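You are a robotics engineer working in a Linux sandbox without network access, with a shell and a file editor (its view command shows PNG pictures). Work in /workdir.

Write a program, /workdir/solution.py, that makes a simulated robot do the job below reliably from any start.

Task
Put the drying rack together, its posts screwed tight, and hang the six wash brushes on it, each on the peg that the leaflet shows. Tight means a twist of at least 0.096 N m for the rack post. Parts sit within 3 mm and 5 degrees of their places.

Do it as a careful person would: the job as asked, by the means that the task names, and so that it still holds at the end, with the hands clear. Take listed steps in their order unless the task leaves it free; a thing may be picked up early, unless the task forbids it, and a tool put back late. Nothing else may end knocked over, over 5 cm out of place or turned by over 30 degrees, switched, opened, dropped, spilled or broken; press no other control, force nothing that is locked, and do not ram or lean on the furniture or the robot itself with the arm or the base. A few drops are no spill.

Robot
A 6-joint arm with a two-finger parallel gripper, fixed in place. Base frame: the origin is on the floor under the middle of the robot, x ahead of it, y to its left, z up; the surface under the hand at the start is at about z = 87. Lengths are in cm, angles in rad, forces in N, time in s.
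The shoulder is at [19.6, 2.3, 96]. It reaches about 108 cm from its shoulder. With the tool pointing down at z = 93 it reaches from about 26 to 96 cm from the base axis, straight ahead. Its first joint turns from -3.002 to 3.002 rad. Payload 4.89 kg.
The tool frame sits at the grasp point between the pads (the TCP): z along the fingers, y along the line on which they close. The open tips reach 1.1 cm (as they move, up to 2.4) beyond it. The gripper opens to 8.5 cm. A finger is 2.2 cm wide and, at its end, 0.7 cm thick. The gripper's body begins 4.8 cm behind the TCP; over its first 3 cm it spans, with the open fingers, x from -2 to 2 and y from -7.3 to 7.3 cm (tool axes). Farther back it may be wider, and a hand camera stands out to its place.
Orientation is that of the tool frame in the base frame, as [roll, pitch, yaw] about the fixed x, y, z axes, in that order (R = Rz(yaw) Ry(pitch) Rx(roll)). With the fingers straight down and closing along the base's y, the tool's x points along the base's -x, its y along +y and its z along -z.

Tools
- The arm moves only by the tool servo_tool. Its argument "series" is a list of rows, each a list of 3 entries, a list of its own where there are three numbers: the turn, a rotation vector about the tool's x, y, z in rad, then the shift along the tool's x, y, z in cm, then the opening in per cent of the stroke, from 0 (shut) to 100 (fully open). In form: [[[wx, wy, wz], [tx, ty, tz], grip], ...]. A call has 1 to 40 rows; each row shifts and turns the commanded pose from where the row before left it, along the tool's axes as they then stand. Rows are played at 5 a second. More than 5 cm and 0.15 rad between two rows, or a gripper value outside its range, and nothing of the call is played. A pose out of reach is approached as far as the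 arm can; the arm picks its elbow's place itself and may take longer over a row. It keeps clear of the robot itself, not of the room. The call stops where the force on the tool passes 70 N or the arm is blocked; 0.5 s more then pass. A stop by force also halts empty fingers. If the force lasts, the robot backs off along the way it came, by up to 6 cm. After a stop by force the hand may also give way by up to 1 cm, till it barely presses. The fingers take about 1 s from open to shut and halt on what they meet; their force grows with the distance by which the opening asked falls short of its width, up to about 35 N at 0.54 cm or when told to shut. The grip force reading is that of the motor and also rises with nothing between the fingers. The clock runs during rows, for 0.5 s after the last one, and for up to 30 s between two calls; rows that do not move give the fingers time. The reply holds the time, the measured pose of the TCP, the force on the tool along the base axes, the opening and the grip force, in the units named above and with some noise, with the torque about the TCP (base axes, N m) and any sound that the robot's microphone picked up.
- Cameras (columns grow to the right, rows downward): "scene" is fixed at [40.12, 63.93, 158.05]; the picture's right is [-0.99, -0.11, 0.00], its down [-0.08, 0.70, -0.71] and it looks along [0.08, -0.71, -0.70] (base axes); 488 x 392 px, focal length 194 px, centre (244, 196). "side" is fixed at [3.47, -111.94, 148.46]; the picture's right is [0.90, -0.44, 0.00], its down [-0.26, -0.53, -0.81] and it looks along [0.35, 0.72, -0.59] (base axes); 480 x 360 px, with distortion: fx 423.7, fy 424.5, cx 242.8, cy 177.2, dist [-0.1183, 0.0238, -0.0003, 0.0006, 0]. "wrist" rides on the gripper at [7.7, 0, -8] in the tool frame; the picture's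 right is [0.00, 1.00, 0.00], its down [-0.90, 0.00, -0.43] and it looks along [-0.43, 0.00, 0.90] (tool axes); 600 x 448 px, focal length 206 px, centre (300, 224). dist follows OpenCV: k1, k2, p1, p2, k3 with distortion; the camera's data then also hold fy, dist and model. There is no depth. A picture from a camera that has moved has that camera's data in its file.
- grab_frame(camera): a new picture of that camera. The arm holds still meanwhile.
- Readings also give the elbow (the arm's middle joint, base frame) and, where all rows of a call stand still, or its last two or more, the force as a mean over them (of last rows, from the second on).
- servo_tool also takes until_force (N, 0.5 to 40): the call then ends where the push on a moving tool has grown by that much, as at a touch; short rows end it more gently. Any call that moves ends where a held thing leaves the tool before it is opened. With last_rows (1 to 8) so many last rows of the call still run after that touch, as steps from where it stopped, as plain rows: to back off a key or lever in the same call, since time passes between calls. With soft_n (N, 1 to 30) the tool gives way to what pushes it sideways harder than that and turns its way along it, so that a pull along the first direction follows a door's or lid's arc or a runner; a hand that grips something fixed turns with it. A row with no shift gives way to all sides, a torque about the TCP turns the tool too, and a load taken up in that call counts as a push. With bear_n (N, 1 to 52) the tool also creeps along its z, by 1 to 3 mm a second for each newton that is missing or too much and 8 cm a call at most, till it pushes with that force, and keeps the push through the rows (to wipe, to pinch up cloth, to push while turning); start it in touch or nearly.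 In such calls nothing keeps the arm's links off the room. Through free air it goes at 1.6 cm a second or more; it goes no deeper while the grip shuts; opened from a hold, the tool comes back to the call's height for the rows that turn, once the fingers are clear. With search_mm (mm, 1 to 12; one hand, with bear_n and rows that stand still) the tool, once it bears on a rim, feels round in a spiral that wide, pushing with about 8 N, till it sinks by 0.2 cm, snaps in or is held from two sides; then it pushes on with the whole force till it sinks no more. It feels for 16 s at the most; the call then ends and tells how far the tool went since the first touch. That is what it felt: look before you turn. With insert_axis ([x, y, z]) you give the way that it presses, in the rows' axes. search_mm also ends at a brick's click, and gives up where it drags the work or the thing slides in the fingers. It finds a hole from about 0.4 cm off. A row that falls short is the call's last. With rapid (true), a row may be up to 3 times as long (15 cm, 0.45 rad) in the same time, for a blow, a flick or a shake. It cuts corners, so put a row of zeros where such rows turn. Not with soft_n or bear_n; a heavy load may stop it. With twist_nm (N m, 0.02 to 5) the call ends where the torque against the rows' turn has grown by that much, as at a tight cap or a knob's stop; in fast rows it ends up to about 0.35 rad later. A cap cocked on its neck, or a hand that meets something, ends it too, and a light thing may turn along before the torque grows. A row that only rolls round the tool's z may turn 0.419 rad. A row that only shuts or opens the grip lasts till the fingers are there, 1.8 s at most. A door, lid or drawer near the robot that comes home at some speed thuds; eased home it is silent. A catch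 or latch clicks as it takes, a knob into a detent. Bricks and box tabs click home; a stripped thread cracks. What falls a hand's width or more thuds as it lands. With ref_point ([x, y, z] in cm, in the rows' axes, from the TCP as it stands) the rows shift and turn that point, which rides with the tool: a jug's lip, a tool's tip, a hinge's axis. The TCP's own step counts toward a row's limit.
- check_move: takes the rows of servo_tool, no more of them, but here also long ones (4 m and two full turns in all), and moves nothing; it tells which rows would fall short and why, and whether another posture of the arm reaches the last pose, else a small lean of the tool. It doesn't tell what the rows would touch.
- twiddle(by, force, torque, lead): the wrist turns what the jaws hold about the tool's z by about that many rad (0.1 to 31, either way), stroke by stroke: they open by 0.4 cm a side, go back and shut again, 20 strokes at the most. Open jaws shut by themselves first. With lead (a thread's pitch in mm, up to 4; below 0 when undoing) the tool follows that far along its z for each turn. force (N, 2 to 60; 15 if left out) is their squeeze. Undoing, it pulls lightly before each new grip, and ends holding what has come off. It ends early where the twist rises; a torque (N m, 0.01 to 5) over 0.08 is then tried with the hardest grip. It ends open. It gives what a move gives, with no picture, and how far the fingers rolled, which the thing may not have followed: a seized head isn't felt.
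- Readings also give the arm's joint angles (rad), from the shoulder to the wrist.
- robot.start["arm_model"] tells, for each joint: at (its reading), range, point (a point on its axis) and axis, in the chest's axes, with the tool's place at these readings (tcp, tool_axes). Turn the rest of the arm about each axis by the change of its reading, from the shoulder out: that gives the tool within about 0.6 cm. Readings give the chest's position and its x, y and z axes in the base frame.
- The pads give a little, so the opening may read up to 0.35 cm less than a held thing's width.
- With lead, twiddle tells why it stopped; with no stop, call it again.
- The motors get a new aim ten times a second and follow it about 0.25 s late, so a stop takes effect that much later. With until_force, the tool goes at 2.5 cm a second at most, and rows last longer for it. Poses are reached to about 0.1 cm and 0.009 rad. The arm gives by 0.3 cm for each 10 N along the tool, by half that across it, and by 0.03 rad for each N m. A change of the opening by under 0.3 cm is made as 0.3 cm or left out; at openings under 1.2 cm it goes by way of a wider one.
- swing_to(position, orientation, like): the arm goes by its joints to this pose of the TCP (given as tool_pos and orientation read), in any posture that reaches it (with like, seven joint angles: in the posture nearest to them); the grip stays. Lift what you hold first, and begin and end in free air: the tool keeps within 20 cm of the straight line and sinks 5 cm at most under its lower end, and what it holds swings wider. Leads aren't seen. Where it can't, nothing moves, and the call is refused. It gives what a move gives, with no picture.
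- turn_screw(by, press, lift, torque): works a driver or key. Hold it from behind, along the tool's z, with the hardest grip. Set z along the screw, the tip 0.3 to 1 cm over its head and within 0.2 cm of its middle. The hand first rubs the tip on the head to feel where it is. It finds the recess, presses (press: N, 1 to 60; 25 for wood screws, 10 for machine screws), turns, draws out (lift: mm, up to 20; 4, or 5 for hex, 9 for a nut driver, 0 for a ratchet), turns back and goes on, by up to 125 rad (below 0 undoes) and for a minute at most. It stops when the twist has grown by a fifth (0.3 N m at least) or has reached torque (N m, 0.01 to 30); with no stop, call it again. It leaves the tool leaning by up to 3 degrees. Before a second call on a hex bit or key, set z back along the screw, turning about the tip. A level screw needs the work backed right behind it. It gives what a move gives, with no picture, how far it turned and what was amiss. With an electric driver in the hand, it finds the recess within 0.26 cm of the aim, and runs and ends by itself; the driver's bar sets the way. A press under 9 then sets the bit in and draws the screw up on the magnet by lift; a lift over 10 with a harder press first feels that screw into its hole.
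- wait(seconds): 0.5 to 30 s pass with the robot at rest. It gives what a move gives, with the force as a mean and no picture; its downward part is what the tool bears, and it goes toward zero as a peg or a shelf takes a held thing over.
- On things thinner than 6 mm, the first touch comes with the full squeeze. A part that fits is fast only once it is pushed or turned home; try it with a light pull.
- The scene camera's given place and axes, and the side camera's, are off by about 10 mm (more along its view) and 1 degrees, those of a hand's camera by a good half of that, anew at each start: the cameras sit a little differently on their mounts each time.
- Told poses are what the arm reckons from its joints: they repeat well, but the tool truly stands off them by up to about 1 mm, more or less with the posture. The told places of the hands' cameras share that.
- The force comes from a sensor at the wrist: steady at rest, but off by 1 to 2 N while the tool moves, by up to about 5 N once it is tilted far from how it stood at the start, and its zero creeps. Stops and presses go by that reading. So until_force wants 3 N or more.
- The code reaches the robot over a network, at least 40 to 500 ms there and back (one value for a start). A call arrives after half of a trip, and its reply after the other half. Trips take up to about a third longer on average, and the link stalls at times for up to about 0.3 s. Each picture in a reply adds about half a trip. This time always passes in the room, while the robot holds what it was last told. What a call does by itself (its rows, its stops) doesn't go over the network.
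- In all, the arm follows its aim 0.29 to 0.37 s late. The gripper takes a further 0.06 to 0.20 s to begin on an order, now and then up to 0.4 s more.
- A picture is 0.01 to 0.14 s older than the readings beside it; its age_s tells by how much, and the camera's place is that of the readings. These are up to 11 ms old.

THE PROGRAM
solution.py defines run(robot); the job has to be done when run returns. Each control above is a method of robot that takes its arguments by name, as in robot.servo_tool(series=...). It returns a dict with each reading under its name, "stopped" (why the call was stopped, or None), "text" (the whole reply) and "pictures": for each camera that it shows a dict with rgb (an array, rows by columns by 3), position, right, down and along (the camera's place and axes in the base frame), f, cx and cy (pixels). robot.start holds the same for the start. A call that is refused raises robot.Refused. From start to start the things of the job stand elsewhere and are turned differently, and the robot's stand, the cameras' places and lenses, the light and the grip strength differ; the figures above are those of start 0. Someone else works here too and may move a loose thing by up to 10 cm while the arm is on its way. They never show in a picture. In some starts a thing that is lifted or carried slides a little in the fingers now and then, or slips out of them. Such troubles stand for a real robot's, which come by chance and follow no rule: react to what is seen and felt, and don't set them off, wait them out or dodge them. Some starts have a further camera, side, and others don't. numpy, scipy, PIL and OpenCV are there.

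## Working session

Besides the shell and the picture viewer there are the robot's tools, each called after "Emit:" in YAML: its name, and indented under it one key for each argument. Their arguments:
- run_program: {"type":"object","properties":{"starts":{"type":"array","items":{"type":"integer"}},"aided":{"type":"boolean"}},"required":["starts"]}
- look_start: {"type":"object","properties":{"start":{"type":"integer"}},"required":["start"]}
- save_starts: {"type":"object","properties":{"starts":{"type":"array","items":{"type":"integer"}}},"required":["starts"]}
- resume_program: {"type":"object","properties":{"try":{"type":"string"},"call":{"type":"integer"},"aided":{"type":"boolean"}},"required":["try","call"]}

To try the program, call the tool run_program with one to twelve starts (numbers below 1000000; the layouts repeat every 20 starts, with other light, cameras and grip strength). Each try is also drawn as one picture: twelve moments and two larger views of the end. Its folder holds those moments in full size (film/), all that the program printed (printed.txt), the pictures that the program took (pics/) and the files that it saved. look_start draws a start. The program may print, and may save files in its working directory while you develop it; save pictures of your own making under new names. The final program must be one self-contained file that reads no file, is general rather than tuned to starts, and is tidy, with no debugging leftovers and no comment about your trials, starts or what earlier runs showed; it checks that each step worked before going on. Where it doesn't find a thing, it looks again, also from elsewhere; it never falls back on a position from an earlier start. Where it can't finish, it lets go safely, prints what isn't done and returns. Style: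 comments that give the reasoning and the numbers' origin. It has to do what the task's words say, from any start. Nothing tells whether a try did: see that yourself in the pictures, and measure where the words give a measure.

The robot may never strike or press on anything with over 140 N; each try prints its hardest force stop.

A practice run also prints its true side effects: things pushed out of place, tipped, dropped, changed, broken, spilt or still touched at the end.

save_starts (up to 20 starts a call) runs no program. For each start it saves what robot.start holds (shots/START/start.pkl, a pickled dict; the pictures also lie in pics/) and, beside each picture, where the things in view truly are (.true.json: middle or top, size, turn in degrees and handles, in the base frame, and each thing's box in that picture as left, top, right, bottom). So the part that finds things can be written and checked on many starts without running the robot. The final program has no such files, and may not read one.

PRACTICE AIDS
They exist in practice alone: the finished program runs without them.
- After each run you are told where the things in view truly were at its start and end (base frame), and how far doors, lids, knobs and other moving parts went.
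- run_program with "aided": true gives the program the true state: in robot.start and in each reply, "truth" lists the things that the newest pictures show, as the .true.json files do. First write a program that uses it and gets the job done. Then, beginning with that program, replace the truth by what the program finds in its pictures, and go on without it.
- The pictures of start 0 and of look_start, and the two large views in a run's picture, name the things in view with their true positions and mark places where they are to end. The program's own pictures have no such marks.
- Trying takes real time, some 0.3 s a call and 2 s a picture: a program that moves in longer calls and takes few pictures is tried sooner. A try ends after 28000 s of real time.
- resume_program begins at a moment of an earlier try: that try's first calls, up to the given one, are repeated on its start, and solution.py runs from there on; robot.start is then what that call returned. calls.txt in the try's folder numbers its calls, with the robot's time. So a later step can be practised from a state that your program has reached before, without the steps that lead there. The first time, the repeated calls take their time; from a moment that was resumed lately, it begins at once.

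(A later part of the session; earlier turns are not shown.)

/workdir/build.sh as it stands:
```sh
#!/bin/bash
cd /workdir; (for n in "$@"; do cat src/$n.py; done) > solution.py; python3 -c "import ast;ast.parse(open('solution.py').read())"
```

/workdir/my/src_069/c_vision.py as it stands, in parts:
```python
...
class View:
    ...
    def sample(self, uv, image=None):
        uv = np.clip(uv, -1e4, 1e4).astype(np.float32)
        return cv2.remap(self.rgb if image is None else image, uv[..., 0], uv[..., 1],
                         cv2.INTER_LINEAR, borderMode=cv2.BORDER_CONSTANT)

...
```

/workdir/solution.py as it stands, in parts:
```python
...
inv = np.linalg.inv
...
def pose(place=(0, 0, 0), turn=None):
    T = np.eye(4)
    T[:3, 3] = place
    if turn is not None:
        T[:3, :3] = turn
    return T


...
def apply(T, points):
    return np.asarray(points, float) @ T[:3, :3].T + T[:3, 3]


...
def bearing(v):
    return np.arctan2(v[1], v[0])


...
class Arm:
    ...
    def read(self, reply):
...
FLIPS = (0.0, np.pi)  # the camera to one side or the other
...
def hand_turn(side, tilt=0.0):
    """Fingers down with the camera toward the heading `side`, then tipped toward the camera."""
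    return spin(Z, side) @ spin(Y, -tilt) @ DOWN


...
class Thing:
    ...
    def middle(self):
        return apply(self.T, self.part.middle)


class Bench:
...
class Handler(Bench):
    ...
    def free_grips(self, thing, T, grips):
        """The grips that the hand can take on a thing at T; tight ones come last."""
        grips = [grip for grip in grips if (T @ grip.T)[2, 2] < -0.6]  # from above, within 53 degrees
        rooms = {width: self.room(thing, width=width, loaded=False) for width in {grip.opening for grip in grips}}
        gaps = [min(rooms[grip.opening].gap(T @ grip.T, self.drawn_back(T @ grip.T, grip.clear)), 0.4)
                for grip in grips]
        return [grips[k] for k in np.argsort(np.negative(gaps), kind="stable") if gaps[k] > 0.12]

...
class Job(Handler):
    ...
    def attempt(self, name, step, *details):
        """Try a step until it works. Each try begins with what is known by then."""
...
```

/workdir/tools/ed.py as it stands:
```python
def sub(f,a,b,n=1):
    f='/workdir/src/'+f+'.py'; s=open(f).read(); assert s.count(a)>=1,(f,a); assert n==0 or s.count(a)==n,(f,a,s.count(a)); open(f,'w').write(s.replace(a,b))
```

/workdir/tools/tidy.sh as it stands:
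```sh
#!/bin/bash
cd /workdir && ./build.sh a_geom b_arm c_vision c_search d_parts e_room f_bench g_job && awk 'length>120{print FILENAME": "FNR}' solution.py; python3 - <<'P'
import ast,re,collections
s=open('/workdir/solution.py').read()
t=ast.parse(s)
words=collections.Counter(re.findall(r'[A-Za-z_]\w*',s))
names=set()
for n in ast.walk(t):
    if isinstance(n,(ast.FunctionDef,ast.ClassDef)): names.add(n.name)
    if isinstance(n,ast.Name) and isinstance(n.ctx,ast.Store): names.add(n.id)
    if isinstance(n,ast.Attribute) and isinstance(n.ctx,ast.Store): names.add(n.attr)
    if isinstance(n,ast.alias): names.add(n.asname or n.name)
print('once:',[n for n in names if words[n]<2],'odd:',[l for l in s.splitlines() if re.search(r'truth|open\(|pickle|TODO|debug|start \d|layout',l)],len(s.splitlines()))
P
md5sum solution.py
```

```bash
cd /workdir && cat src/y18.py src/x_dev.py src/b_arm.py src/e_room.py
```

```text
def _posts():
    st = dict(left=None, n={})
    lift_off, play = Handler.lift_off, Arm.play
    def lift2(self, h):
        lift_off(self, h)
        if 'rng' not in st: st['rng'] = np.random.default_rng(int(abs(self.robot.start['tool_pos'][0]) * 100) + int(np.asarray(self.robot.start['pictures']['wrist']['rgb']).sum() % 1000))
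        if self.held in self.posts and st['n'].get(id(self.held), 0) < 1:
            st['n'][id(self.held)] = 1; st['left'] = int(st['rng'].integers(3, 14)); st['job'] = self
    def play2(self, poses, settle=1, **k):
        if st['left'] is not None and not k:
            if len(poses) > st['left']:
                n = st['left']; st['left'] = None; rows = []; job = st['job']
                for i, T in enumerate(poses[:n + 3]):
                    s = step_between(self.aim, T); self.aim = T
                    rows.append([s[3:].tolist(), s[:3].tolist(), self.opening if i < n else 100 * (job.grip.width + .5) / STROKE])
                for f in range(0, len(rows), 40): self.read(self.robot.servo_tool(series=rows[f:f + 40]))
                self.emptied = True
                raise Trouble('TEST DROP row %d at %s' % (n, apply(inv(job.desk) @ self.T @ inv(job.hold), job.held.part.middle).round(1)))
            st['left'] -= len(poses)
        elif k: st['left'] = None
        return play(self, poses, settle, **k)
    Handler.lift_off, Arm.play = lift2, play2
    find = Bench.find
    def find2(self, thing):
        find(self, thing); D = inv(self.desk) @ thing.T
        NOTES.append('  found %s %s z%s' % (thing.part.name, apply(inv(self.desk), thing.middle).round(1), D[:3, 2].round(2)))
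    Bench.find = find2
    def work(self):
        if self.attempt("find the desk", self.find_desk) and self.attempt("survey", self.survey):
            for step in [("turn the base", self.turn_base), ("left dish", self.put_dish, 0), ("right dish", self.put_dish, 1),
                 ("draw the base near", self.draw_base), ("right post", self.put_post, 1), ("left post", self.put_post, 0)]:
                if not self.attempt(*step):
                    self.attempt("let go", self.empty_hand); break
            NOTES.append('posts %s' % [(p.seat is not None, p.tight) for p in self.posts])
    Job.work = work
_posts()


import pickle, time as _time
np.set_printoptions(precision=3, suppress=True, linewidth=220)
LOG = []; NOTES = []
def _dev():
    global run
    calls = [0]
    class Spy:
        def __init__(self, robot):
            self._r = robot; self.start = robot.start; self.Refused = robot.Refused
        def __getattr__(self, name):
            f = getattr(self._r, name)
            def g(**k):
                r = f(**k); calls[0] += 1
                if r.get('truth') is not None: Spy.truth = r['truth']
                if name == 'grab_frame': Spy.raw = np.asarray(r['pictures']['wrist']['rgb']).astype(np.uint8)
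                if name != 'grab_frame':
                    odd = [(a, str(b)[:120]) for a, b in r.items() if not a.startswith('stopped') and a not in ('text','pictures','truth','time','tool_pos','orientation','contact_force','ft_torque','grip_width','finger_force','joint angles','elbow','chest position','chest axes',"joints allow a turn about the tool's z of") and 'mean' not in a]
                    print('    #%d %s t%.0f' % (calls[0], name[:5], r['time']), len(k.get('series', [])), {a: b for a, b in k.items() if a not in ('series', 'insert_axis')} or '', r['tool_pos'], 'F', r['contact_force'], 'w', r['grip_width'], (r.get('stopped') or '')[:70], odd or '')
                return r
            return g
    Spy.truth = None
    snap, measure, attempt, offset = Bench.snap, Bench.measure, Job.attempt, Job.offset
    def snap2(self):
        v = snap(self); v.n = len(LOG); v.truth = Spy.truth
        LOG.append(dict(call=calls[0], jpg=cv2.imencode('.png', Spy.raw)[1], f=v.f, centre=v.centre, hand=v.hand, width=v.width, truth=Spy.truth, mount=self.lens.mount, told=self.lens.told,
                        state=[(t.T, t.lost, t.seat) for t in self.things], desk=self.desk, fixtures=list(self.fixtures), held=self.things.index(self.held) if self.held else None, hold=self.hold,
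                        grip=vars(self.grip) if self.grip else None, doubt_px=self.lens.doubt_px))
        print('    #%d view %d' % (calls[0], v.n))
        return v
    def measure2(self, thing, T, views, doubt, pivot=None):
        f = measure(self, thing, T, views, doubt, pivot)
        if not quiet[0]:
            print('      fit %s v%s s%.2f l%.2f n%d' % (thing.part.name, [v.n for v in views], f.support, f.likeness, f.count), 'step', step_between(T, f.T), 'mid', apply(f.T, thing.part.middle))
        return f
    quiet = [0]
    def hush(name):
        old = getattr(Bench, name)
        def new(self, *a, **k):
            quiet[0] += 1; t0 = _time.process_time()
            try: r = old(self, *a, **k)
            finally: quiet[0] -= 1
            rs = r if isinstance(r, list) else [r]
            print('      %s %s cpu %.1f' % (name, a[0].part.name if name == 'spot' else '', _time.process_time() - t0), *['[%s s%.2f l%.2f n%d]' % (f.T[:3, 3].round(1), f.support, f.likeness, f.count) for f in rs[:3] if f.T is not None])
            return r
        setattr(Bench, name, new)
    hush('spot'); hush('sight_base')
    def attempt2(self, name, *step):
        print('==', name, '#%d' % calls[0], 'cpu %.0f' % _time.process_time())
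        def spy(*a):
            try: step[0](*a)
            except Trouble as t: NOTES.append('#%d %s: %s' % (calls[0], name, t)); raise
        r = attempt(self, name, spy, *step[1:])
        if name.startswith('find') and self.lens: print('   mount', step_between(self.lens.told, self.lens.mount), 'desk', self.desk[:3, 3], np.degrees(heading(self.desk)))
        return r
    def offset2(self, host, seat):
        o = offset(self, host, seat); print('      offset', o); return o
    Bench.snap, Bench.measure, Job.attempt, Job.offset = snap2, measure2, attempt2, offset2
    plain = run
    def run(robot):
        try: plain(Spy(robot))
        finally:
            pickle.dump(LOG, open('log.pkl', 'wb')); print(' ' * 1900); print('\n'.join(NOTES)); print('cpu %.0f' % _time.process_time())
_dev()


# ---------------------------------------------------------------------------------------------
# The arm: kinematics, and moves given as poses in the base frame.
# ---------------------------------------------------------------------------------------------
class Trouble(Exception):
    """A step did not go as it should; the message says what was seen or felt."""


class Missing(Trouble):
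    """A thing was looked for all over the desk, and not found."""


class Chain:
    """The six joints, in the posture that the arm starts in: elbow up, wrist not flipped."""

    def __init__(self, start):
        model = start["arm_model"]
        point = np.array(model["point"], float) + start["chest position"]
        axis = np.array(model["axis"], float)
        across = axis[1]

        def in_plane(v):
            return norm(v - across * (v @ across))

        wrist = point[5] + axis[5] * ((point[6] - point[5]) @ axis[5])
        self.foot = point[0]
        self.upper, self.fore = in_plane(point[3] - point[1]), in_plane(point[4] - point[3])
        self.elbow_side = (point[3] - point[0]) @ across
        self.wrist_side = (wrist - point[0]) @ across
        self.wrist_link = in_plane(wrist - point[4])
        self.hand = norm(np.array(model["tcp"]) + start["chest position"] - wrist)
        self.low, self.high = np.array(model["range"], float)[[0, 1, 3, 4, 5, 6]].T

    def joints(self, T):
        """The joint angles for a pose of the TCP, or None where the arm is too short."""
        z = T[:3, 2]
        wrist = T[:3, 3] - self.hand * z - self.foot
        radius = np.hypot(wrist[0], wrist[1])
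        if radius < self.wrist_side + 1:
            return None
        q1 = np.arctan2(wrist[1], wrist[0]) - np.arcsin(self.wrist_side / radius)
        out, across = self._plane(q1)
        q5 = np.arccos(np.clip(-z @ across, -1, 1))
        link = unit(np.cross(z, across))
        ahead, up = (wrist - self.wrist_link * link) @ out, (wrist - self.wrist_link * link)[2]
        bend = (ahead ** 2 + up ** 2 - self.upper ** 2 - self.fore ** 2) / (2 * self.upper * self.fore)
        if abs(bend) > 1:
            return None
        q3 = np.arccos(bend)
        q2 = np.arctan2(ahead, up) - np.arctan2(self.fore * np.sin(q3), self.upper + self.fore * bend)
        q4 = q2 + q3 - np.arctan2(-link[2], link @ out)
        q6 = np.arctan2(np.cross(-link, T[:3, 0]) @ z, -link @ T[:3, 0])
        return np.array([q1, q2, q3, q4, q5, q6])

    def spare(self, q):
        """How far the joint nearest to its limit is from it."""
        return -1.0 if q is None else min((q - self.low).min(), (self.high - q).min())

    def radius(self, z):
        """How far from the foot the tool gets pointing down at height z, with the elbow bent by 0.4 rad."""
        stretch = np.cos(0.4 / 2) * (self.upper + self.fore)
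        return np.hypot(np.sqrt(stretch ** 2 - (z + self.hand - self.foot[2]) ** 2) + self.wrist_link, self.wrist_side)

    def turn(self, q):
        """The tool's axes at these joint angles."""
        out, across = self._plane(q[0])
        pitch = q[1] + q[2] - q[3]
        link = np.cos(pitch) * out - np.sin(pitch) * Z
        z = np.sin(q[4]) * np.cross(across, link) - np.cos(q[4]) * across
        x = -np.cos(q[5]) * link - np.sin(q[5]) * np.cross(z, link)
        return np.c_[x, np.cross(z, x), z]

    def spheres(self, T, q):
        """Rows of x, y, z and radius that cover the forearm and the wrist."""
        out, across = self._plane(q[0])
        wrist = T[:3, 3] - self.hand * T[:3, 2]
        middle = wrist - self.wrist_link * unit(np.cross(T[:3, 2], across))
        fore_end = middle - (self.wrist_side - self.elbow_side) * across
        elbow = self.foot + self.upper * (np.sin(q[1]) * out + np.cos(q[1]) * Z) + self.elbow_side * across
        lid = fore_end - 1.5 * across  # by check_move, the wrist's first joint stands out this far
        links = ((wrist, middle, 3), (middle, lid, 4), (lid, elbow, 9))
        centres = np.vstack([np.linspace(a, b, count) for a, b, count in links])
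        return np.c_[centres, np.full(len(centres), 5.8)]

    @staticmethod
    def _plane(q1):
        return np.array([np.cos(q1), np.sin(q1), 0]), np.array([-np.sin(q1), np.cos(q1), 0])


STROKE = 8.5  # cm between the open fingers


class Arm:
    """Keeps the readings and the commanded pose, from which the rows of each call go on."""

    def __init__(self, robot):
        self.robot = robot
        self.chain = Chain(robot.start)
        self.read(robot.start)
        self.aim = self.T.copy()
        self.opening = min(100 * self.width / STROKE, 100.0)

    def read(self, reply):
        self.reply = reply
        self.T = pose(reply["tool_pos"], Rotation.from_euler("xyz", reply["orientation"]).as_matrix())
        self.force = np.array(reply["contact_force"], float)
        self.width = float(reply["grip_width"])
        self.stopped = reply.get("stopped") or ""
        self.emptied = "left the tool" in self.stopped
        return reply

    def adopt(self, reply):
        """Take the readings of a call that moved the commanded pose by itself."""
        self.read(reply)
        self.aim = self.T.copy()
        return reply

    def play(self, poses, settle=1, **options):
        """Go through these poses, one a row. True unless the call was stopped."""
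        rows = []
        for T in list(poses) + [poses[-1] if len(poses) else self.aim] * settle:
            step = step_between(self.aim, T)
            rows.append([step[3:].tolist(), step[:3].tolist(), self.opening])
            self.aim = T
        for first in range(0, len(rows), 40):
            self.read(self.robot.servo_tool(series=rows[first:first + 40], **options))
            if self.stopped:
                self.aim = self.T.copy()
                if self.emptied:
                    raise Trouble("it slipped out of the fingers")
                return False
        return True

    def way(self, start, goal, stride=3.0, swing=0.12):
        """Poses along the straight line, turning the way round that the last joint allows."""
        a, b = self.chain.joints(start), self.chain.joints(goal)
        step = step_between(start, goal)
        if a is None or b is None or (norm(step[3:]) < 0.3 and abs(b[5] - a[5]) < np.pi):
            def turn(s):
                return (start @ nudge(step * s))[:3, :3]
        else:
            def turn(s):
                return self.chain.turn(a + (b - a) * s)
        fine = Rotation.from_matrix([turn(s) for s in np.linspace(0, 1, 13)])
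        angle = 12 * (fine[:-1].inv() * fine[1:]).magnitude().max()
        count = int(np.ceil(max(apart(start, goal) / stride, angle / swing, 1)))
        return [pose(start[:3, 3] + (goal[:3, 3] - start[:3, 3]) * s, turn(s))
                for s in np.arange(1, count) / count] + [goal]

    def route(self, goals, **pace):
        poses = [self.aim]
        for goal in goals:
            poses += self.way(poses[-1], goal, **pace)
        return poses[1:]

    def go(self, *goals, **pace):
        """A move through free air. If it meets something, the hand goes a little way back."""
        poses = [self.aim] + self.route(goals, **pace)
        if not self.play(poses[1:]) or apart(self.T, goals[-1]) > 0.6:
            why = self.stopped or "it fell %.1f cm short" % apart(self.T, goals[-1])
            self.aim = self.T.copy()
            if norm(self.force) > 20 or "force" in why:
                off = [norm(step_between(self.T, T) * (1, 1, 1, 20, 20, 20)) for T in poses]  # the hand is 20 cm long
                came = poses[:1 + int(np.argmin(off))]
                self.play(self.route(came[-2:][::-1], stride=1.0))
            raise Trouble("the arm did not get through: %s" % why.split(";")[0])
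        # The arm stands within half a step (0.05 cm, 0.0045 rad) of its aim. Any more is sag or
        # drift, which the next move is to make good.
        gap, turn = self.T[:3, 3] - self.aim[:3, 3], step_between(self.aim, self.T)[3:]
        self.aim = pose(gap - np.clip(gap, -0.06, 0.06)) @ self.aim @ spin(turn - np.clip(turn, -0.006, 0.006), 1)

    def feel(self, goal, force, stride=0.3):
        """A slow move that ends at a touch. True if it touched."""
        return not self.play(self.route([goal], stride=stride, swing=0.03), until_force=force)

    def fingers(self, width):
        self.opening = float(np.clip(100 * width / STROKE, 0, 100))
        self.play([], settle=2)
        return self.width


# ---------------------------------------------------------------------------------------------
# Keeping clear: the arm is a set of spheres, what stands about is a set of boxes.
# ---------------------------------------------------------------------------------------------
# The robot's own camera mast and its head, triangulated in pictures of the scene camera. The
# mast is 4 cm thick, and the arm refuses to come within 1.5 cm of it.
MAST = [block((-13.2, -20.4, 80), (-6.2, -13.4, 160)), block((-11, -21, 151), (3, -7, 162))]
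PAST_MAST = -1.78  # rad: with the first joint over this, the elbow passes beside the mast


def hand_spheres(width):
    """Rows of x, y, z and radius, in the tool's axes: fingers, links, body and camera."""
    half, tip = width / 2, tip_reach(width)
    finger = [(x, half + 0.4, tip - back, 0.42) for x in (-0.75, 0, 0.75) for back in (0.38, 1.2)]
    finger += [(x, half + 0.65, tip - 1.45, 0.6) for x in (-0.4, 0.4)]  # the rib on its back
    finger += [(0, half + 1.0, tip - 2.6, 1.2), (0, half + 1.5, tip - 4.5, 1.8),
               (0, half / 2 + 3.0, -4.6, 2.2), (0, 4.3, -7.0, 2.5)]
    body = [(0, 0, -7.6, 3.0), (0, 0, -11.0, 4.2), (0, 0, -15.0, 4.2), (0, 0, -19.0, 4.5),
            (8.3, 0, -9.3, 2.9), (5.0, 0, -11.5, 2.2)]
    return np.vstack([finger, np.multiply(finger, (1, -1, 1, 1)), body])


def frame_points(blocks):
    """Spheres of no size over the boxes' edges and faces: they stand for a part that moves."""
    points = np.vstack([apply(middle, box(*[np.linspace(-h, h, 2 + int(2 * h / 1.7)) for h in half]))
                        for middle, half in blocks])
    return np.c_[points, np.zeros(len(points))]


class Room:
    """Gaps between the arm, with what it holds, and a set of boxes, the first being the table."""

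    MARGINS = (1.2, 0.55)  # cm, wished for and least: rows cut corners, and places are known only so well

    def __init__(self, arm, blocks, load=None, width=None):
        self.arm = arm
        self.reserve = 0.0  # rad that the joints keep in hand, beyond the least
        blocks = blocks + MAST
        self.into = np.array([inv(middle) for middle, _ in blocks])
        self.half = np.array([half for _, half in blocks])
        self.hand = hand_spheres(arm.width if width is None else width)
        if load is not None:
            self.hand = np.vstack([self.hand, load])

    def distances(self, spheres):
        """The gap from each box to the nearest of these spheres."""
        out = np.abs(spheres[:, :3] @ self.into[:, :3, :3].transpose(0, 2, 1)
                     + self.into[:, None, :3, 3]) - self.half[:, None]
        return (norm(np.maximum(out, 0), axis=2) + np.minimum(out.max(2), 0) - spheres[:, 3]).min(1)

    def grounded(self, T, z):
        """The pose moved up or down till the lowest point of the hand and its load is at height z."""
        return shift(z=z - (apply(T, self.hand[:, :3])[:, 2] - self.hand[:, 3]).min()) @ T

    def gaps(self, T):
        """The gap to each box and the joint angles; None for a pose that the arm can't take, or
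        only with its elbow or its wrist all but straight."""
        q = self.arm.chain.joints(T)
        if q is None or min(self.arm.chain.spare(q) - 0.03, q[2] - 0.28, abs(np.sin(q[4])) - 0.15) < self.reserve:
            return None, None
        hand = np.c_[apply(T, self.hand[:, :3]), self.hand[:, 3]]
        return self.distances(np.vstack([hand, self.arm.chain.spheres(T, q)])), q

    def gap(self, *poses):
        """The least gap at these poses; far below zero if one of them is out of reach. The table
        is known to within 0.1 cm, so any gap to it counts as ample."""
        least = np.inf
        for T in poses:
            gaps = self.gaps(T)[0]
            if gaps is None or gaps[0] < 0:
                return -100.0
            least = min(least, gaps[1:].min())
        return least

    def passes(self, start, goal, least):
        last = self.arm.chain.joints(start)
        for T in self.arm.way(start, goal, stride=1.2, swing=0.08):
            gaps, q = self.gaps(T)
            if gaps is None or (gaps < least).any() or (last is not None and np.abs(q - last).max() > 0.5):
                return False
            last = q
        return True

    def path(self, start, goal, heights, stations):
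        """The shortest clear way: straight, or backing off, rising and passing by a station."""
        here, there = self.gaps(start)[0], self.gaps(goal)[0]
        if there is None or there.min() < -0.1:
            return None
        # The hand may leave, or come to, a box that is nearer than the margin, but no nearer.
        nearest = there if here is None else np.minimum(here, there)
        nearest[-len(MAST):] = np.minimum(nearest[-len(MAST):], 0.15)  # its boxes include a margin

        def raised(T, z):
            return pose((T[0, 3], T[1, 3], max(T[2, 3], z)), T[:3, :3])

        ways = []
        for z, back, fore in itertools.product([0, *heights], (0, 6), (0, 6)):
            leave, come = start @ shift(z=-back), goal @ shift(z=-fore)
            a, b = raised(leave, z), raised(come, z)
            middles = [[], [pose(a[:3, 3], b[:3, :3])], [pose(b[:3, 3], a[:3, :3])]]
            for x, y in stations:
                spot = (x, y, max(a[2, 3], b[2, 3]))
                middles.append([pose(spot, a[:3, :3]), pose(spot, b[:3, :3])])
            ways += [[start, leave, a, *middle, b, come, goal] for middle in middles]
        ways = [[start] + [b for a, b in zip(way, way[1:]) if not np.allclose(a, b)] for way in ways]
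        ways.sort(key=lambda way: sum(apart(a, b) + 2.0 for a, b in zip(way, way[1:])))
        known = {}

        def clear(a, b, margin):
            key = a.tobytes(), b.tobytes(), margin
            if key not in known:
                known[key] = self.passes(a, b, np.minimum(nearest, margin) - 0.15)
            return known[key]

        return next((way[1:] or [goal] for margin in self.MARGINS for way in ways
                     if all(clear(a, b, margin) for a, b in zip(way, way[1:]))), None)


def hand_turn(side, tilt=0.0):
    """Fingers down with the camera toward the heading `side`, then tipped toward the camera."""
    return spin(Z, side) @ spin(Y, -tilt) @ DOWN


def gaze(mount, target, turn, distance):
    """The tool's pose that shows the target 15 degrees over the picture's middle, off the fingers."""
    sight = apply(mount, distance * np.array([0, -np.sin(0.26), np.cos(0.26)]))
    return pose(np.asarray(target) - turn[:3, :3] @ sight, turn[:3, :3])
```

```bash
cd /workdir && sed -n 258,352p src/g_job.py
```

```text
        # Other people's things lie to the right of the patch where the parts were laid out.
        poses = [self.desk @ T for T in poses if apply(T, part.edges.place)[:, 0].max() < 13.5]
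        rolled = spin(X, np.arctan2(*self.held.T[2, 1:3]) if rough else 0.0)  # the fingers stay upright
        hands = [(T, room.grounded(T @ rolled @ self.hold, self.table + 0.1)) for T in poses]
        roomy = [(T, hand) for T, hand in hands if hand[2, 2] < -0.6
                 and room.gap(hand, raised(hand, 3), hand @ shift(z=-5)) > (3.0 if rough else 1.2)]
        for _, hand in itertools.chain((pair for pair in roomy if serves(pair[0])), roomy):
            way = self.way_to(raised(hand, 3))
            if way:
                self.arm.go(*way)
                self.arm.feel(raised(hand, -1.5), 4.0)
                return self.ease_over() if rough and self.arm.width < part.size[2] + 0.3 else self.let_go()
        raise Trouble("there is no room to lay the %s down" % part.name)

    def ease_over(self):
        """Let go of a thing that stands on edge, and tip it onto its flat side with one finger.
        That finger rises as it pushes, or the thing would only slide along."""
        thing = self.held
        self.open_hand()
        start = self.room().grounded(self.arm.aim, self.table + thing.part.size[2] + 0.15)
        push = (self.grip.opening / 2 + thing.part.size[2] + 0.3) * (0.4 * Z - unit(thing.T[:3, 2] * (1, 1, 0)))
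        self.arm.go(start, pose(push) @ start, pose(push + 4 * Z) @ start, stride=0.4)

    def recover(self):
        """After trouble: note if the held thing is gone, and bring empty fingers clear."""
        self.arm.aim = self.arm.T.copy()
        if self.held and self.hold_lost():
            self.open_hand()
        room, back = self.room(), self.drawn_back(self.arm.aim, 5.0)
        if not self.held and room.gap(self.arm.aim) < 1.0 and room.gaps(back)[0] is not None:
            self.arm.play(self.arm.route([back], stride=1.0))

    def empty_hand(self):
        """Put down what the hand still holds: on a free patch, or else on whatever lies below it."""
        try:
            if self.held:
                self.set_down()
        except Trouble:
            self.recover()
            if self.held:
                self.arm.feel(raised(self.arm.aim, self.table - self.arm.aim[2, 3]), 4.0, stride=0.5)
                self.let_go()


# ---------------------------------------------------------------------------------------------
# The job.
# ---------------------------------------------------------------------------------------------
TWIST = 0.15  # N m: the task's 0.096 and half as much again, for the noise of the wrist's sensor
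CARRY = 2.6  # cm: the base just passes over the loose parts, and can't tip or fall far


class Job(Handler):
    def know(self, thing):
        """Make sure of the base's place, and of this thing's."""
        for one in (self.base, thing):
            if one.lost:
                self.find(one)

    def seated(self, thing, seat):
        """Whether a thing, where it was last seen, is within the task's 3 mm of a seat on the base."""
        if thing.seat is None and thing is not self.held and not thing.lost:
            if thing.part.astray(thing.T, self.base.T @ seat) < 0.3:
                thing.seat = seat
        return thing.seat is not None

    def confirm(self, thing, seat, views, doubt=IN_PLANE):
        """Check in these views that a thing that was just let go is on its seat on the base."""
        self.settle(thing, self.base.T @ seat)  # there it would hide some of the base
        self.regard_host(self.base, views)
        found = self.measure(thing, self.base.T @ seat, views, doubt)
        thing.T, thing.lost = found.T, not found.good
        if not self.seated(thing, seat):
            thing.lost = True
            raise Trouble("the %s is not seen in its place" % thing.part.name)

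    # The base.

    def shortfall(self, T):
        """By how much the farther stud of a base at T is out of reach for a hand that points down
        and brings the post."""
        chain = self.arm.chain
        far = max(norm(apply(T, (*stud, 0))[:2] - chain.foot[:2]) for stud in STUDS)
        return far - chain.radius(self.table + STUD_TOP + 1.0 + POST.grips[0].T[2, 3])

    def workable(self, T):
        """Whether, with the base at T, the hand would get at the dishes and the rail, and then,
        with the rack built, at the brushes."""
        def grips(thing):
            return self.free_grips(thing, thing.T, thing.part.grips)

        places = [thing.T for thing in self.things]
        self.settle(self.base, T)
        fine = all(thing.seat is not None or thing.lost or len(grips(thing)) > 3 for thing in (*self.dishes, self.rail))
        for thing, seat in zip((*self.dishes, *self.posts, self.rail), (*DISH_SEATS, *POST_SEATS, RAIL_SEAT)):
            thing.T = T @ seat
```

```bash
cd /workdir && cat src/d_parts.py && sed -n 1,40p src/a_geom.py
```

```text
# ---------------------------------------------------------------------------------------------
# The parts. Sizes were measured in close pictures of them, in cm.
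# ---------------------------------------------------------------------------------------------
WHITE = np.array([0.3, -0.15, 0.16])  # its tone, less that of the table


class Part:
    """What a kind of thing looks like, the boxes that it fills, and how it may be held.

    `paint` are points on its plain faces and `tint` is their tone less the table's. `rests` are
    the ways in which it lies on the table, the best first. `even` says that half a turn about z
    leaves it the same. `grain` is the step, in cm, of a search for it.
    """

    def __init__(self, name, edges, boxes, paint, tint, grips=(), rests=(np.eye(4),), even=False, grain=0.25):
        self.name, self.edges, self.boxes = name, Edges(edges), boxes
        self.paint, self.tint = np.array(paint, float), np.array(tint)
        self.grips, self.rests, self.even, self.grain = grips, rests, even, grain
        self.middle = (np.min(boxes, axis=(0, 1)) + np.max(boxes, axis=(0, 1))) / 2
        self.size = np.ptp(boxes, axis=(0, 1))

    def likeness(self, tones):
        """Shade changes brightness by a half, and glare takes a tone a good part of the way to white."""
        spread = np.r_[0.5, np.full(2, 0.07 + 0.25 * norm(self.tint[1:]))]
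        tints = (self.tint, self.tint + 0.3 * (WHITE - self.tint))
        return np.exp(-0.5 * np.minimum(*((((tones - tint) / spread) ** 2).sum(-1) for tint in tints)))

    def astray(self, A, B):
        """How far the part at pose A is from filling its place at pose B."""
        return norm(apply(A, self.paint)[:, None] - apply(B, self.paint), axis=2).min(1).max()

    def blocks(self, T):
        return [block(low, high, T) for low, high in self.boxes]


class Grip:
    """The tool's pose T in a part's axes, with the widths that go with it.

    In `frame` the fingers close along y, lean about y and reach down to the point `low`. They
    come open by `opening` from `clear` cm away, and then are told the width `shut`. A `rough`
    grip may roll the part as it shuts, so it only serves to lay that part down properly.
    """

    def __init__(self, low, width, opening, lean=0.0, flip=0.0, shut=0.0, clear=5.0, frame=np.eye(4), rough=False):
        tips = shift(*low) @ shift(z=1.1 * abs(np.sin(lean)))
        self.place = apply(frame, low)
        self.T = frame @ tips @ spin(Y, lean) @ spin(Z, flip) @ DOWN @ shift(z=-tip_reach(width))
        self.width, self.opening, self.shut, self.clear, self.rough = width, opening, shut, clear, rough


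FLIPS = (0.0, np.pi)  # the camera to one side or the other
LEANS = (0.0, 0.35, -0.35)  # leaning gains 7 cm of reach
ROUND = np.radians([0, 30, -30, 60, -60, 90, -90, 120, -120, 150, -150, 180])

# Base: origin under its middle, x to the right as seen from the front, y toward the studs. It
# is wider than the gripper opens, so it is held by the wall between its recesses, as near to its
# middle as the fingers fit; once the dishes are in, their end walls are pinched with it.
BASE_TOP, STUD_TOP, RECESS_FLOOR = 2.0, 3.2, 1.3
STUDS = ((-7.6, 2.4), (7.6, 2.4))
RECESSES = ((-5.8, -1.7), (5.8, -1.7))
BASE = Part(
    "base",
    np.vstack([prism(oblong(24.4, 9.8, 0.62), 0.4, BASE_TOP, pitch=0.3)]  # it stands on feet
              + [outline(oblong(11.16, 4.14, 0, x, y)[::-1], BASE_TOP, side=0.8, pitch=0.3) for x, y in RECESSES]
              + [rod((x, y, BASE_TOP + 0.1), (x, y, STUD_TOP - 0.2), 0.22, pitch=0.1) for x, y in STUDS]),
    [((-12.2, -4.9, 0), (12.2, 4.9, BASE_TOP))]
    + [((x - 0.25, y - 0.25, BASE_TOP), (x + 0.25, y + 0.25, STUD_TOP)) for x, y in STUDS],
    box(np.linspace(-11, 11, 23), (1.0, 1.6, 3.2, 4.2, -4.3), (BASE_TOP,)), (-0.6, -0.17, 0.21),
    [Grip((-0.97, 0, RECESS_FLOOR + 0.12), 0.44, 2.5, flip=flip, clear=4.0, frame=spin(Z, np.pi / 2))
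     for flip in FLIPS],
    grain=0.4)
FILLED_BASE_GRIPS = [Grip((-1.7, 0, RECESS_FLOOR + 0.5), 0.9, 2.8, lean, flip, clear=4.0, frame=spin(Z, np.pi / 2))
                     for lean in (0, 0.2, -0.2) for flip in FLIPS]

# Dish: origin under its middle, x along it. It is held across its width, or, where the fingers
# don't fit round it, by one of its walls. The tips stay above the recess, which is 0.7 cm deep.
DISH_TOP = 1.7
DISH = Part(
    "dish",
    np.vstack([outline(oblong(11.0, 4.0, 0.5), DISH_TOP, side=1.4), outline(oblong(10.9, 3.9, 0.5), 0.05, -1, side=1.4),
               outline(oblong(10.5, 3.5, 0.28)[::-1], DISH_TOP, side=1.4)]),
    [((-5.5, -2, 0), (5.5, 2, DISH_TOP))],
    box(np.linspace(-4.5, 4.5, 13), (-1, 0, 1), (1.0,)), (0.3, -0.16, 0.18),
    [Grip((x, 0, 0.9), 4.0, 5.4, lean, flip, shut=3.6) for x in (0, 2.5, -2.5) for lean in LEANS for flip in FLIPS]
    + [Grip((0, y, 0.9), 0.25, 1.6, lean, flip, frame=spin(Z, k * np.pi / 2))
       for k, y in ((0, 1.87), (2, 1.87), (1, 5.37), (3, 5.37)) for lean in (0, 0.2, -0.2) for flip in FLIPS],
    [np.eye(4), shift(z=2.0) @ spin(X, np.pi / 2)], even=True, grain=0.2)

# Post: origin in the middle of its foot, z up to the brass pin. Standing, it is taken from above,
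# as deep as its pin allows; lying, it is taken from the side, with the camera toward its foot.
POST_SHOULDER, POST_TOP = 16.8, 18.8
PIN = rod((0, 0, POST_SHOULDER + 0.2), (0, 0, POST_TOP - 0.4), 0.38, pitch=0.1)
POST_ENDS = Edges(PIN, rod((0, 0, 0.1), (0, 0, 1.5), 0.99, pitch=0.1))
POST = Part(
    "post",
    np.vstack([rod((0, 0, 1.5), (0, 0, POST_SHOULDER - 0.2), 0.99),
               outline(circle(0, 0, 0.895), POST_SHOULDER, side=3, pitch=0.1),
               # The brass foot mirrors what is near, so either of its ends may be the clearer edge.
               outline(circle(0, 0, 1.0), 1.45, 0, side=3, pitch=0.1),
               outline(circle(0, 0, 0.98), 0, -1, side=3, pitch=0.1),
               PIN, outline(circle(0, 0, 0.26), POST_TOP, side=1, pitch=0.1)]),
    [((-0.95, -0.95, 0), (0.95, 0.95, POST_SHOULDER)), ((-0.38, -0.38, POST_SHOULDER), (0.38, 0.38, POST_TOP))],
    box((0,), (0,), np.linspace(1, 16, 31)), (-0.4, 0.09, -0.19),
    [Grip((0, 0, POST_SHOULDER - 4.2), 2.0, 3.6, flip=flip, clear=7.2) for flip in ROUND]
    + [Grip((x, 0, -0.8), 2.0, 3.0, lean, flip, frame=spin(Y, -np.pi / 2))
       for flip in FLIPS[::-1] for x in (12, 9, 15, 6, 3) for lean in (0.35, 0.6, 0.1, -0.5)],
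    [shift(z=1.0) @ spin(Y, np.pi / 2)])

# Holder: a slab with two pins, on which the posts stand at first.
HOLDER_TOP = 1.2
HOLDER = Part(
    "holder", prism(oblong(12.0, 5.6), 0, HOLDER_TOP),
    [((-6, -2.8, 0), (6, 2.8, HOLDER_TOP)), ((-3.5, -0.3, 0), (3.5, 0.3, 2.3))],
    box(np.linspace(-5.3, 5.3, 11), (-2, 2), (HOLDER_TOP,)), (-0.85, 0.155, -0.1), even=True, grain=0.3)

# Rail: origin under the middle of the bar, x along it, the pegs pointing to -y. A finger fits
# between two pegs.
RAIL_TOP, RAIL_HALF, PEG_HEIGHT, PEG_LENGTH = 1.6, 1.2, 0.8, 3.1
PEGS = [(k - 2.5) * 3.8 for k in range(6)]
PEG = np.vstack([rod((0, 0, 0.3), (0, 0, 2.5), 0.19), rod((0, 0, 2.75), (0, 0, 3.07), 0.29, 0.12, pitch=0.1),
                 outline(circle(0, 0, 0.29), 2.73, side=0.5, pitch=0.12)])
RAIL = Part(
    "rail",
    np.vstack([prism(oblong(23.0, 2 * RAIL_HALF), 0.02, RAIL_TOP)]
              + [outline(circle(x, 0, 0.46), RAIL_TOP, pitch=0.1) for x, _ in STUDS]
              + [moved(shift(x, -RAIL_HALF, PEG_HEIGHT) @ spin(X, np.pi / 2), PEG) for x in PEGS]),
    [((-11.5, -RAIL_HALF, 0), (11.5, RAIL_HALF, RAIL_TOP))]
    + [((x - 0.2, -RAIL_HALF - PEG_LENGTH, 0.6), (x + 0.2, -RAIL_HALF, 1.0)) for x in PEGS],
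    box(np.linspace(-6, 6, 13), (-0.6, 0, 0.6), (RAIL_TOP,)), (0.14, 0.01, -0.06),
    [Grip((x, 0, 0.28), 2.4, 4.0, lean, flip) for x in (0, 3.8, -3.8) for lean in (0, 0.25, -0.25) for flip in FLIPS],
    [np.eye(4), shift(z=RAIL_HALF) @ spin(X, -np.pi / 2)])

# Brush: origin in the middle of its eye, x from the bristles to the eye, z through the flat side.
# At first the brushes lie across the two bars of a rest.
BRUSH_HALF, EYE_RADIUS, ON_REST = 0.33, 0.51, 1.55
REST_BARS = [((x - 0.5, -2.2, -ON_REST), (x + 0.5, 2.2, -0.35)) for x in (-1.15, -9.65)]


def brush(colour, width, length, tint):
    end, half = 0.94 - length, width / 2
    root, ferrule = end + 2.78, end + 4.62
    flank = np.array([(ferrule, half - 0.03), (ferrule + 0.55, half - 0.03), (ferrule + 2.05, 0.63),
                      (-4.5, 0.685), (-2.05, 0.59), (-0.52, 0.72)])
    handle = np.vstack([flank * (1, -1), arc(0, 0, 0.87, -2.2, 2.2)[1:-1], flank[::-1]])
    bristles = [(root, half - 0.04), (end, half - 0.06), (end, 0.06 - half), (root, 0.04 - half)]
    edges = [prism(handle, -BRUSH_HALF, BRUSH_HALF, closed=False, pitch=0.15),
             prism(circle(0, 0, EYE_RADIUS)[::-1], -BRUSH_HALF, BRUSH_HALF, pitch=0.08),
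             outline(bristles, 0.1, closed=False)]
    for turn in (np.eye(4), spin(X, np.pi)):  # the ferrule's ends on each face and flank, and the handle's end
        edges += [moved(turn, outline([(x, -half), (x, half)], 0.31, closed=False)) for x in (root, ferrule)]
        edges += [moved(turn @ spin(X, np.pi / 2), outline([(x, -0.27), (x, 0.27)], y, closed=False, pitch=0.1))
                  for x, y in ((root, half), (ferrule, half), (0.87, 0))]
    boxes = [((ferrule + 1.3, -0.7, -BRUSH_HALF), (0.9, 0.7, BRUSH_HALF)),
             ((end, -half, -BRUSH_HALF), (ferrule + 1.3, half, BRUSH_HALF))]
    # The handle's belly is gripped with a lean: hanging it, the hand then points a little down,
    # which keeps the wrist off its straight, singular posture. On the table the tips go less deep.
    grips = [Grip((x, 0, low), 1.37, 2.7, lean)
             for x in (-4.5, -3.0) for low in (-0.88, -0.2) for lean in (0.35, 0.5, 0.2, 0.65)]
    grips += [Grip((x, 0, -0.2), 1.37, 2.7, lean, flip)
              for x in (-4.5, -2.2) for lean in (0, -0.35, 0.35) for flip in FLIPS]
    paint = box(np.linspace(ferrule + 0.5, -1, 20), (-0.25, 0.25), (0,))
    return Part(colour + " brush", np.vstack(edges), boxes, paint, tint, grips,
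                [shift(z=BRUSH_HALF), shift(z=1.0) @ spin(X, np.pi / 2)])


# In the order in which the leaflet shows them on the pegs, from left to right: widest first.
BRUSHES = [brush("red", 3.4, 15.1, (-0.75, 1.05, 0.02)), brush("yellow", 3.0, 14.7, (-0.42, 0.04, -1.4)),
           brush("green", 2.6, 14.3, (-0.6, -0.78, -0.26)), brush("blue", 2.2, 13.9, (-0.58, -0.67, 0.78)),
           brush("white", 1.8, 13.5, (0.3, -0.14, 0.14)), brush("black", 1.4, 13.1, (-1.15, -0.11, 0.16))]

# Seats in the base's axes.
DISH_SEATS = [shift(x, y, RECESS_FLOOR) for x, y in RECESSES]
POST_SEATS = [shift(x, y, BASE_TOP) for x, y in STUDS]
RAIL_SEAT = shift(0, STUDS[0][1], BASE_TOP + POST_SHOULDER)
# Seats in the rail's axes: eye up, flat side to the front, and half way along the peg, as in the
# leaflet. The brushes' weight tips the rail, which swings them back a little: hence the 0.12 cm.
BRUSH_SEATS = [pose((x, -RAIL_HALF - PEG_LENGTH / 2 - 0.12, PEG_HEIGHT), np.c_[Z, -X, -Y]) for x in PEGS]
EYE_PLAY = 0.3  # cm by which a brush's eye hangs below the middle of its peg
RAIL_PLAY = 0.09  # rad by which its holes let the rail tip over the front of the posts' shoulders
SHOULDER_FRONT = shift(y=-0.9)  # in the rail's axes


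def tipped_seat(angle):
    return RAIL_SEAT @ SHOULDER_FRONT @ spin(X, angle) @ inv(SHOULDER_FRONT)
"""Build the drying rack and hang its six brushes, by the wrist camera and by touch.

The steps are the leaflet's: the dishes into the base, the posts screwed tight, the rail onto the
posts, and the brushes onto its pegs. Each part is known by its edges and its colour, and is found
by fitting these to pictures; the first pictures, of the base, also tell where the camera truly
sits on the hand. Before a part goes in, one picture shows it in the fingers together with its
seat; another shows afterwards that it is there. A step that fails, as when a part slips or has
been moved, is begun again from what is then seen.
"""
import copy
import itertools

import cv2
import numpy as np
from scipy.linalg import eigh
from scipy.ndimage import gaussian_filter1d, gaussian_gradient_magnitude, maximum_filter, maximum_filter1d
from scipy.optimize import least_squares
from scipy.spatial.transform import Rotation

# ---------------------------------------------------------------------------------------------
# Poses: 4 x 4 matrices, cm and rad.
# ---------------------------------------------------------------------------------------------
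X, Y, Z = np.eye(3)
inv = np.linalg.inv
norm = np.linalg.norm


def pose(place=(0, 0, 0), turn=None):
    T = np.eye(4)
    T[:3, 3] = place
    if turn is not None:
        T[:3, :3] = turn
    return T


def shift(x=0.0, y=0.0, z=0.0):
    return pose((x, y, z))


def spin(axis, angle):
```

```bash
cd /workdir && tools/tidy.sh && awk 'length>120{print FILENAME": "FNR": "$0}' src/[a-g]_*.py; ls runs | tail -12; ls runs/*070* | head -30
```

```text
solution.py: 773
solution.py: 779
once: [] odd: [] 2141
be623b98b80b8bd0d6a777973912c99a  solution.py
src/c_search.py: 106:                     seen = view.sample((foot + along * (top - foot)).reshape(100, -1, 2), field).reshape(*total.shape, 4)
src/c_search.py: 112:         rods = best[:, :, None] + random.normal(0, 0.25 * blur, (2, kept, 40, 3)) * np.linspace(0, 1, 40)[:, None] ** 0.3
069_start460
069_start461
069_start462
069_start463
070_start440
070_start441
070_start444
070_start448
070_start449
070_start450
070_start452
070_start453
runs/070_start440:
calls.txt
film
film.png
log.pkl
pics
printed.txt
solution.py

runs/070_start441:
calls.txt
film
film.png
log.pkl
pics
printed.txt
solution.py

runs/070_start444:
calls.txt
film
film.png
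log.pkl
pics
printed.txt
solution.py

runs/070_start448:
calls.txt
film
```

```bash
cd /workdir/tools && cat > /tmp/e1.py <<'P'
from ed import sub
sub('c_search', """                    seen = view.sample((foot + along * (top - foot)).reshape(100, -1, 2), field).reshape(*total.shape, 4)
""", """                    pixels = (foot + along * (top - foot)).reshape(100, -1, 2)
                    seen = view.sample(pixels, field).reshape(*total.shape, 4)
""")
sub('c_search', """        rods = best[:, :, None] + random.normal(0, 0.25 * blur, (2, kept, 40, 3)) * np.linspace(0, 1, 40)[:, None] ** 0.3
""", """        shake = 0.25 * blur * np.linspace(0, 1, 40)[:, None] ** 0.3  # the first try stays as it is
        rods = best[:, :, None] + shake * random.normal(size=(2, kept, 40, 3))
""")
P
PYTHONPATH=. python3 /tmp/e1.py; cd ..; tools/tidy.sh; grep -n "TEST DROP\|fingers can't\|found \|: the \|: it " runs/070_start444/printed.txt | tail -30
```

```text
once: [] odd: [] 2143
c01968f4df3e166e1e8e3c12a56c367d  solution.py
468:right post: the fingers can't get at the post as it lay
529:    #140 servo t407 20 {'until_force': 4.0} [47.94, -56.69, 93.43] F [0.6, -0.7, 0.9] w 1.37 stopped in row 8: the force on the tool changed by as much as was aske 
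532:right post: the fingers can't get at the post as it lay
593:    #153 servo t451 20 {'until_force': 4.0} [47.99, -56.68, 93.4] F [0.5, -0.4, 0.6] w 1.37 stopped in row 8: the force on the tool changed by as much as was aske 
596:right post: the fingers can't get at the post as it lay
657:    #166 servo t495 20 {'until_force': 4.0} [48.04, -56.64, 93.44] F [0.6, -0.5, 0.4] w 1.37 stopped in row 8: the force on the tool changed by as much as was aske 
660:right post: the fingers can't get at the post as it lay
721:    #179 servo t540 20 {'until_force': 4.0} [48.08, -56.67, 93.4] F [0.3, -0.1, 0.3] w 1.37 stopped in row 7: the force on the tool changed by as much as was aske 
724:right post: the fingers can't get at the post as it lay
785:    #192 servo t585 20 {'until_force': 4.0} [47.96, -56.79, 93.44] F [-0.2, 0.7, 0.5] w 1.37 stopped in row 7: the force on the tool changed by as much as was aske 
788:right post: the fingers can't get at the post as it lay
791:#75 right post: TEST DROP row 12 at [-8.2  1.9 15. ]
792:  found post [-1.6  1.3  3.1] z[ 1.   -0.    0.01]
793:#90 right post: the fingers can't get at the post as it lay
794:  found post [-1.6  1.3  3.1] z[1.   0.02 0.  ]
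795:#103 right post: the fingers can't get at the post as it lay
796:  found post [-1.6  1.4  3.1] z[1.   0.02 0.01]
797:#116 right post: the fingers can't get at the post as it lay
798:  found post [-1.5  1.4  3.1] z[1.   0.03 0.  ]
799:#129 right post: the fingers can't get at the post as it lay
800:  found post [-1.5  1.4  3.1] z[1.   0.03 0.  ]
801:#142 right post: the fingers can't get at the post as it lay
802:  found post [-1.5  1.4  3.1] z[1.   0.02 0.01]
803:#155 right post: the fingers can't get at the post as it lay
804:  found post [-1.5  1.4  3.1] z[1.   0.02 0.01]
805:#168 right post: the fingers can't get at the post as it lay
806:  found post [-1.4  1.4  3.1] z[1.   0.02 0.01]
807:#181 right post: the fingers can't get at the post as it lay
808:  found post [-1.4  1.4  3.1] z[1.   0.02 0.01]
809:#194 right post: the fingers can't get at the post as it lay
```

View /workdir/runs/070_start444/film.png

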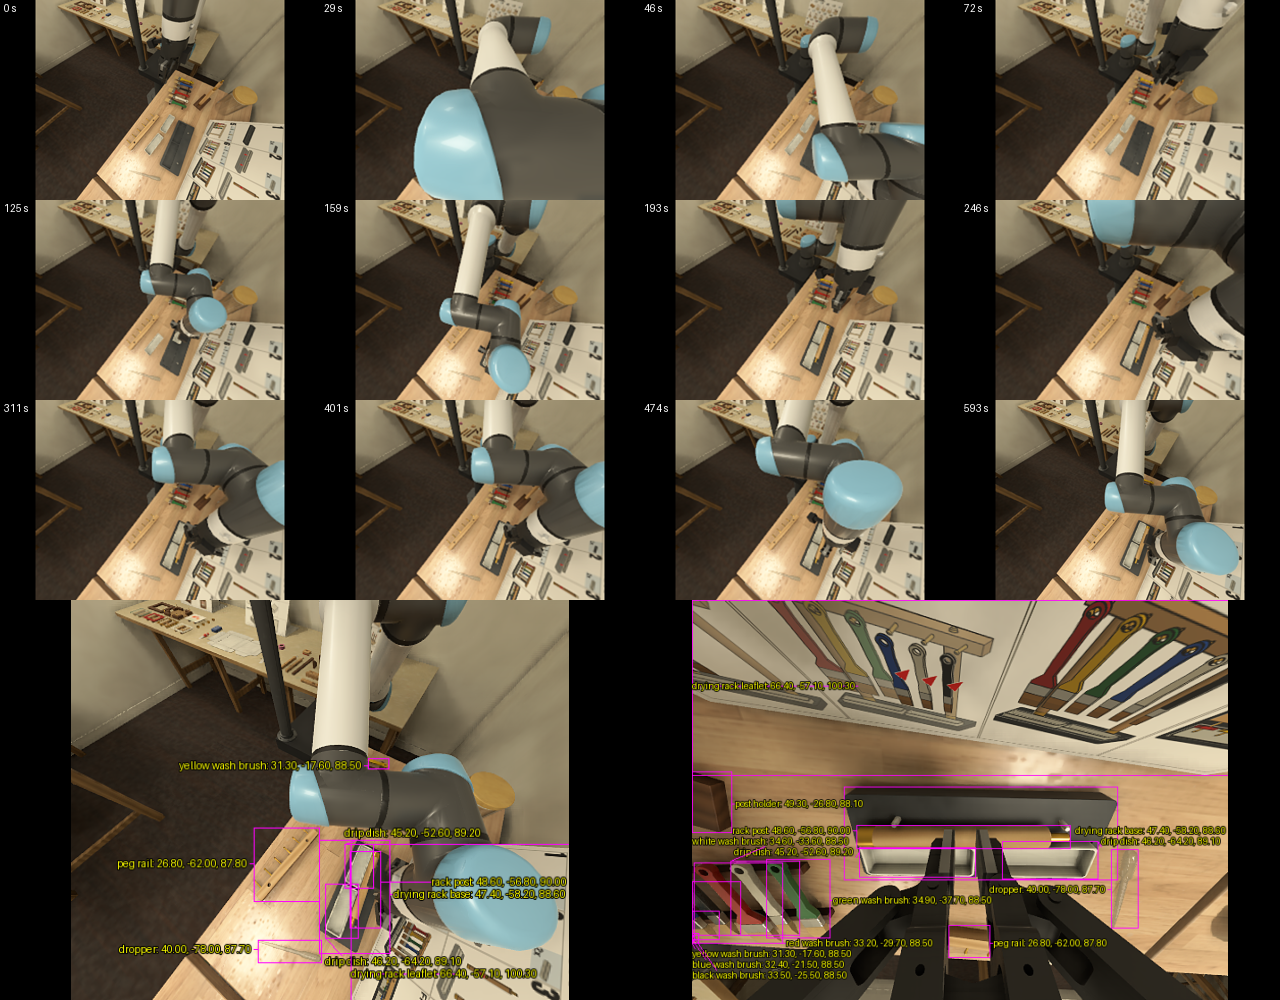

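```bash
cd /workdir/tools && cat > /tmp/e2.py <<'P'
from ed import sub
sub('g_job', '''        """Draw a lying thing sideways, away from what it lies against, with the finger tips resting
        on it. A post rolls under them and goes half as far, so they start as far back as they can."""
''', '''        """Draw a lying thing sideways, away from what it lies against, with the finger tips resting
        on it. A post rolls under them and goes half as far, so they start as far back as they can.
        If that was tried last time, it may lie in a groove: then it is drawn out lengthways."""
''')
sub('g_job', '''        for back, flip in itertools.product((0.7, 0.0), FLIPS):
            at = pose(np.r_[thing.middle[:2], top] - back * away) @ hand_turn(bearing(away) + flip)
            drag = pose((1.8 + 2 * back) * away)
''', '''        drags = [(way, 0.0, length + 1) for length in (2, 4, 6, 8) for way in np.cross(side, [Z, -Z])
                 if thing.dragged and self.free_grips(thing, pose(length * way) @ thing.T, part.grips)]
        drags += [(away, back, 1.8 + 2 * back) for back in (0.7, 0.0)]
        thing.dragged = not thing.dragged
        for (away, back, length), flip in itertools.product(drags, FLIPS):
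            at = pose(np.r_[thing.middle[:2], top] - back * away) @ hand_turn(bearing(away) + flip)
            drag = pose(length * away)
''')
sub('f_bench', '''        self.tried = []  # the grips''', '''        self.dragged = False  # the last drag that it was given went sideways
        self.tried = []  # the grips''')
P
PYTHONPATH=. python3 /tmp/e2.py; cd ..; sed -n 1,12p src/y17.py; sed -n 74,92p runs/070_start444/calls.txt | cut -c1-150; cat > src/y19.py <<'P'
def _posts():
    find = Bench.find
    def find2(self, thing):
        find(self, thing); D = inv(self.desk) @ thing.T
        NOTES.append('  found %s %s z%s' % (thing.part.name, apply(inv(self.desk), thing.middle).round(1), D[:3, 2].round(2)))
    Bench.find = find2
    def work(self):
        if self.attempt("find the desk", self.find_desk) and self.attempt("survey", self.survey):
            for step in [("turn the base", self.turn_base), ("left dish", self.put_dish, 0), ("right dish", self.put_dish, 1),
                 ("draw the base near", self.draw_base), ("right post", self.put_post, 1), ("left post", self.put_post, 0)]:
                if not self.attempt(*step):
                    self.attempt("let go", self.empty_hand); break
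            NOTES.append('posts %s' % [(p.seat is not None, p.tight) for p in self.posts])
    Job.work = work
_posts()
P
./dev.sh y19; python3 -c "import ast;ast.parse(open('solution.py').read())"
```

```text
def run(robot):
    import pickle, re
    arm = Arm(robot)
    room = Room(arm, [block((-200, -200, 0), (200, 200, 50))], width=2.75)
    rng = np.random.default_rng(5)
    def gap(T):
        g, q = room.gaps(T)
        return None if g is None else g[1:].min()
    out = []
    tries = 0
74 181.8 s grab_frame
75 186.7 s servo_tool
76 188.2 s servo_tool
77 190.3 s servo_tool
78 192.9 s servo_tool
79 193.1 s grab_frame
80 197.2 s servo_tool
81 197.5 s grab_frame
82 204.9 s servo_tool
83 205.1 s grab_frame
84 209.3 s servo_tool
85 209.6 s grab_frame
86 221.1 s servo_tool
87 224.6 s servo_tool
88 226.9 s servo_tool
89 233.2 s servo_tool
90 235.3 s servo_tool
91 241.5 s servo_tool
92 241.8 s grab_frame
```

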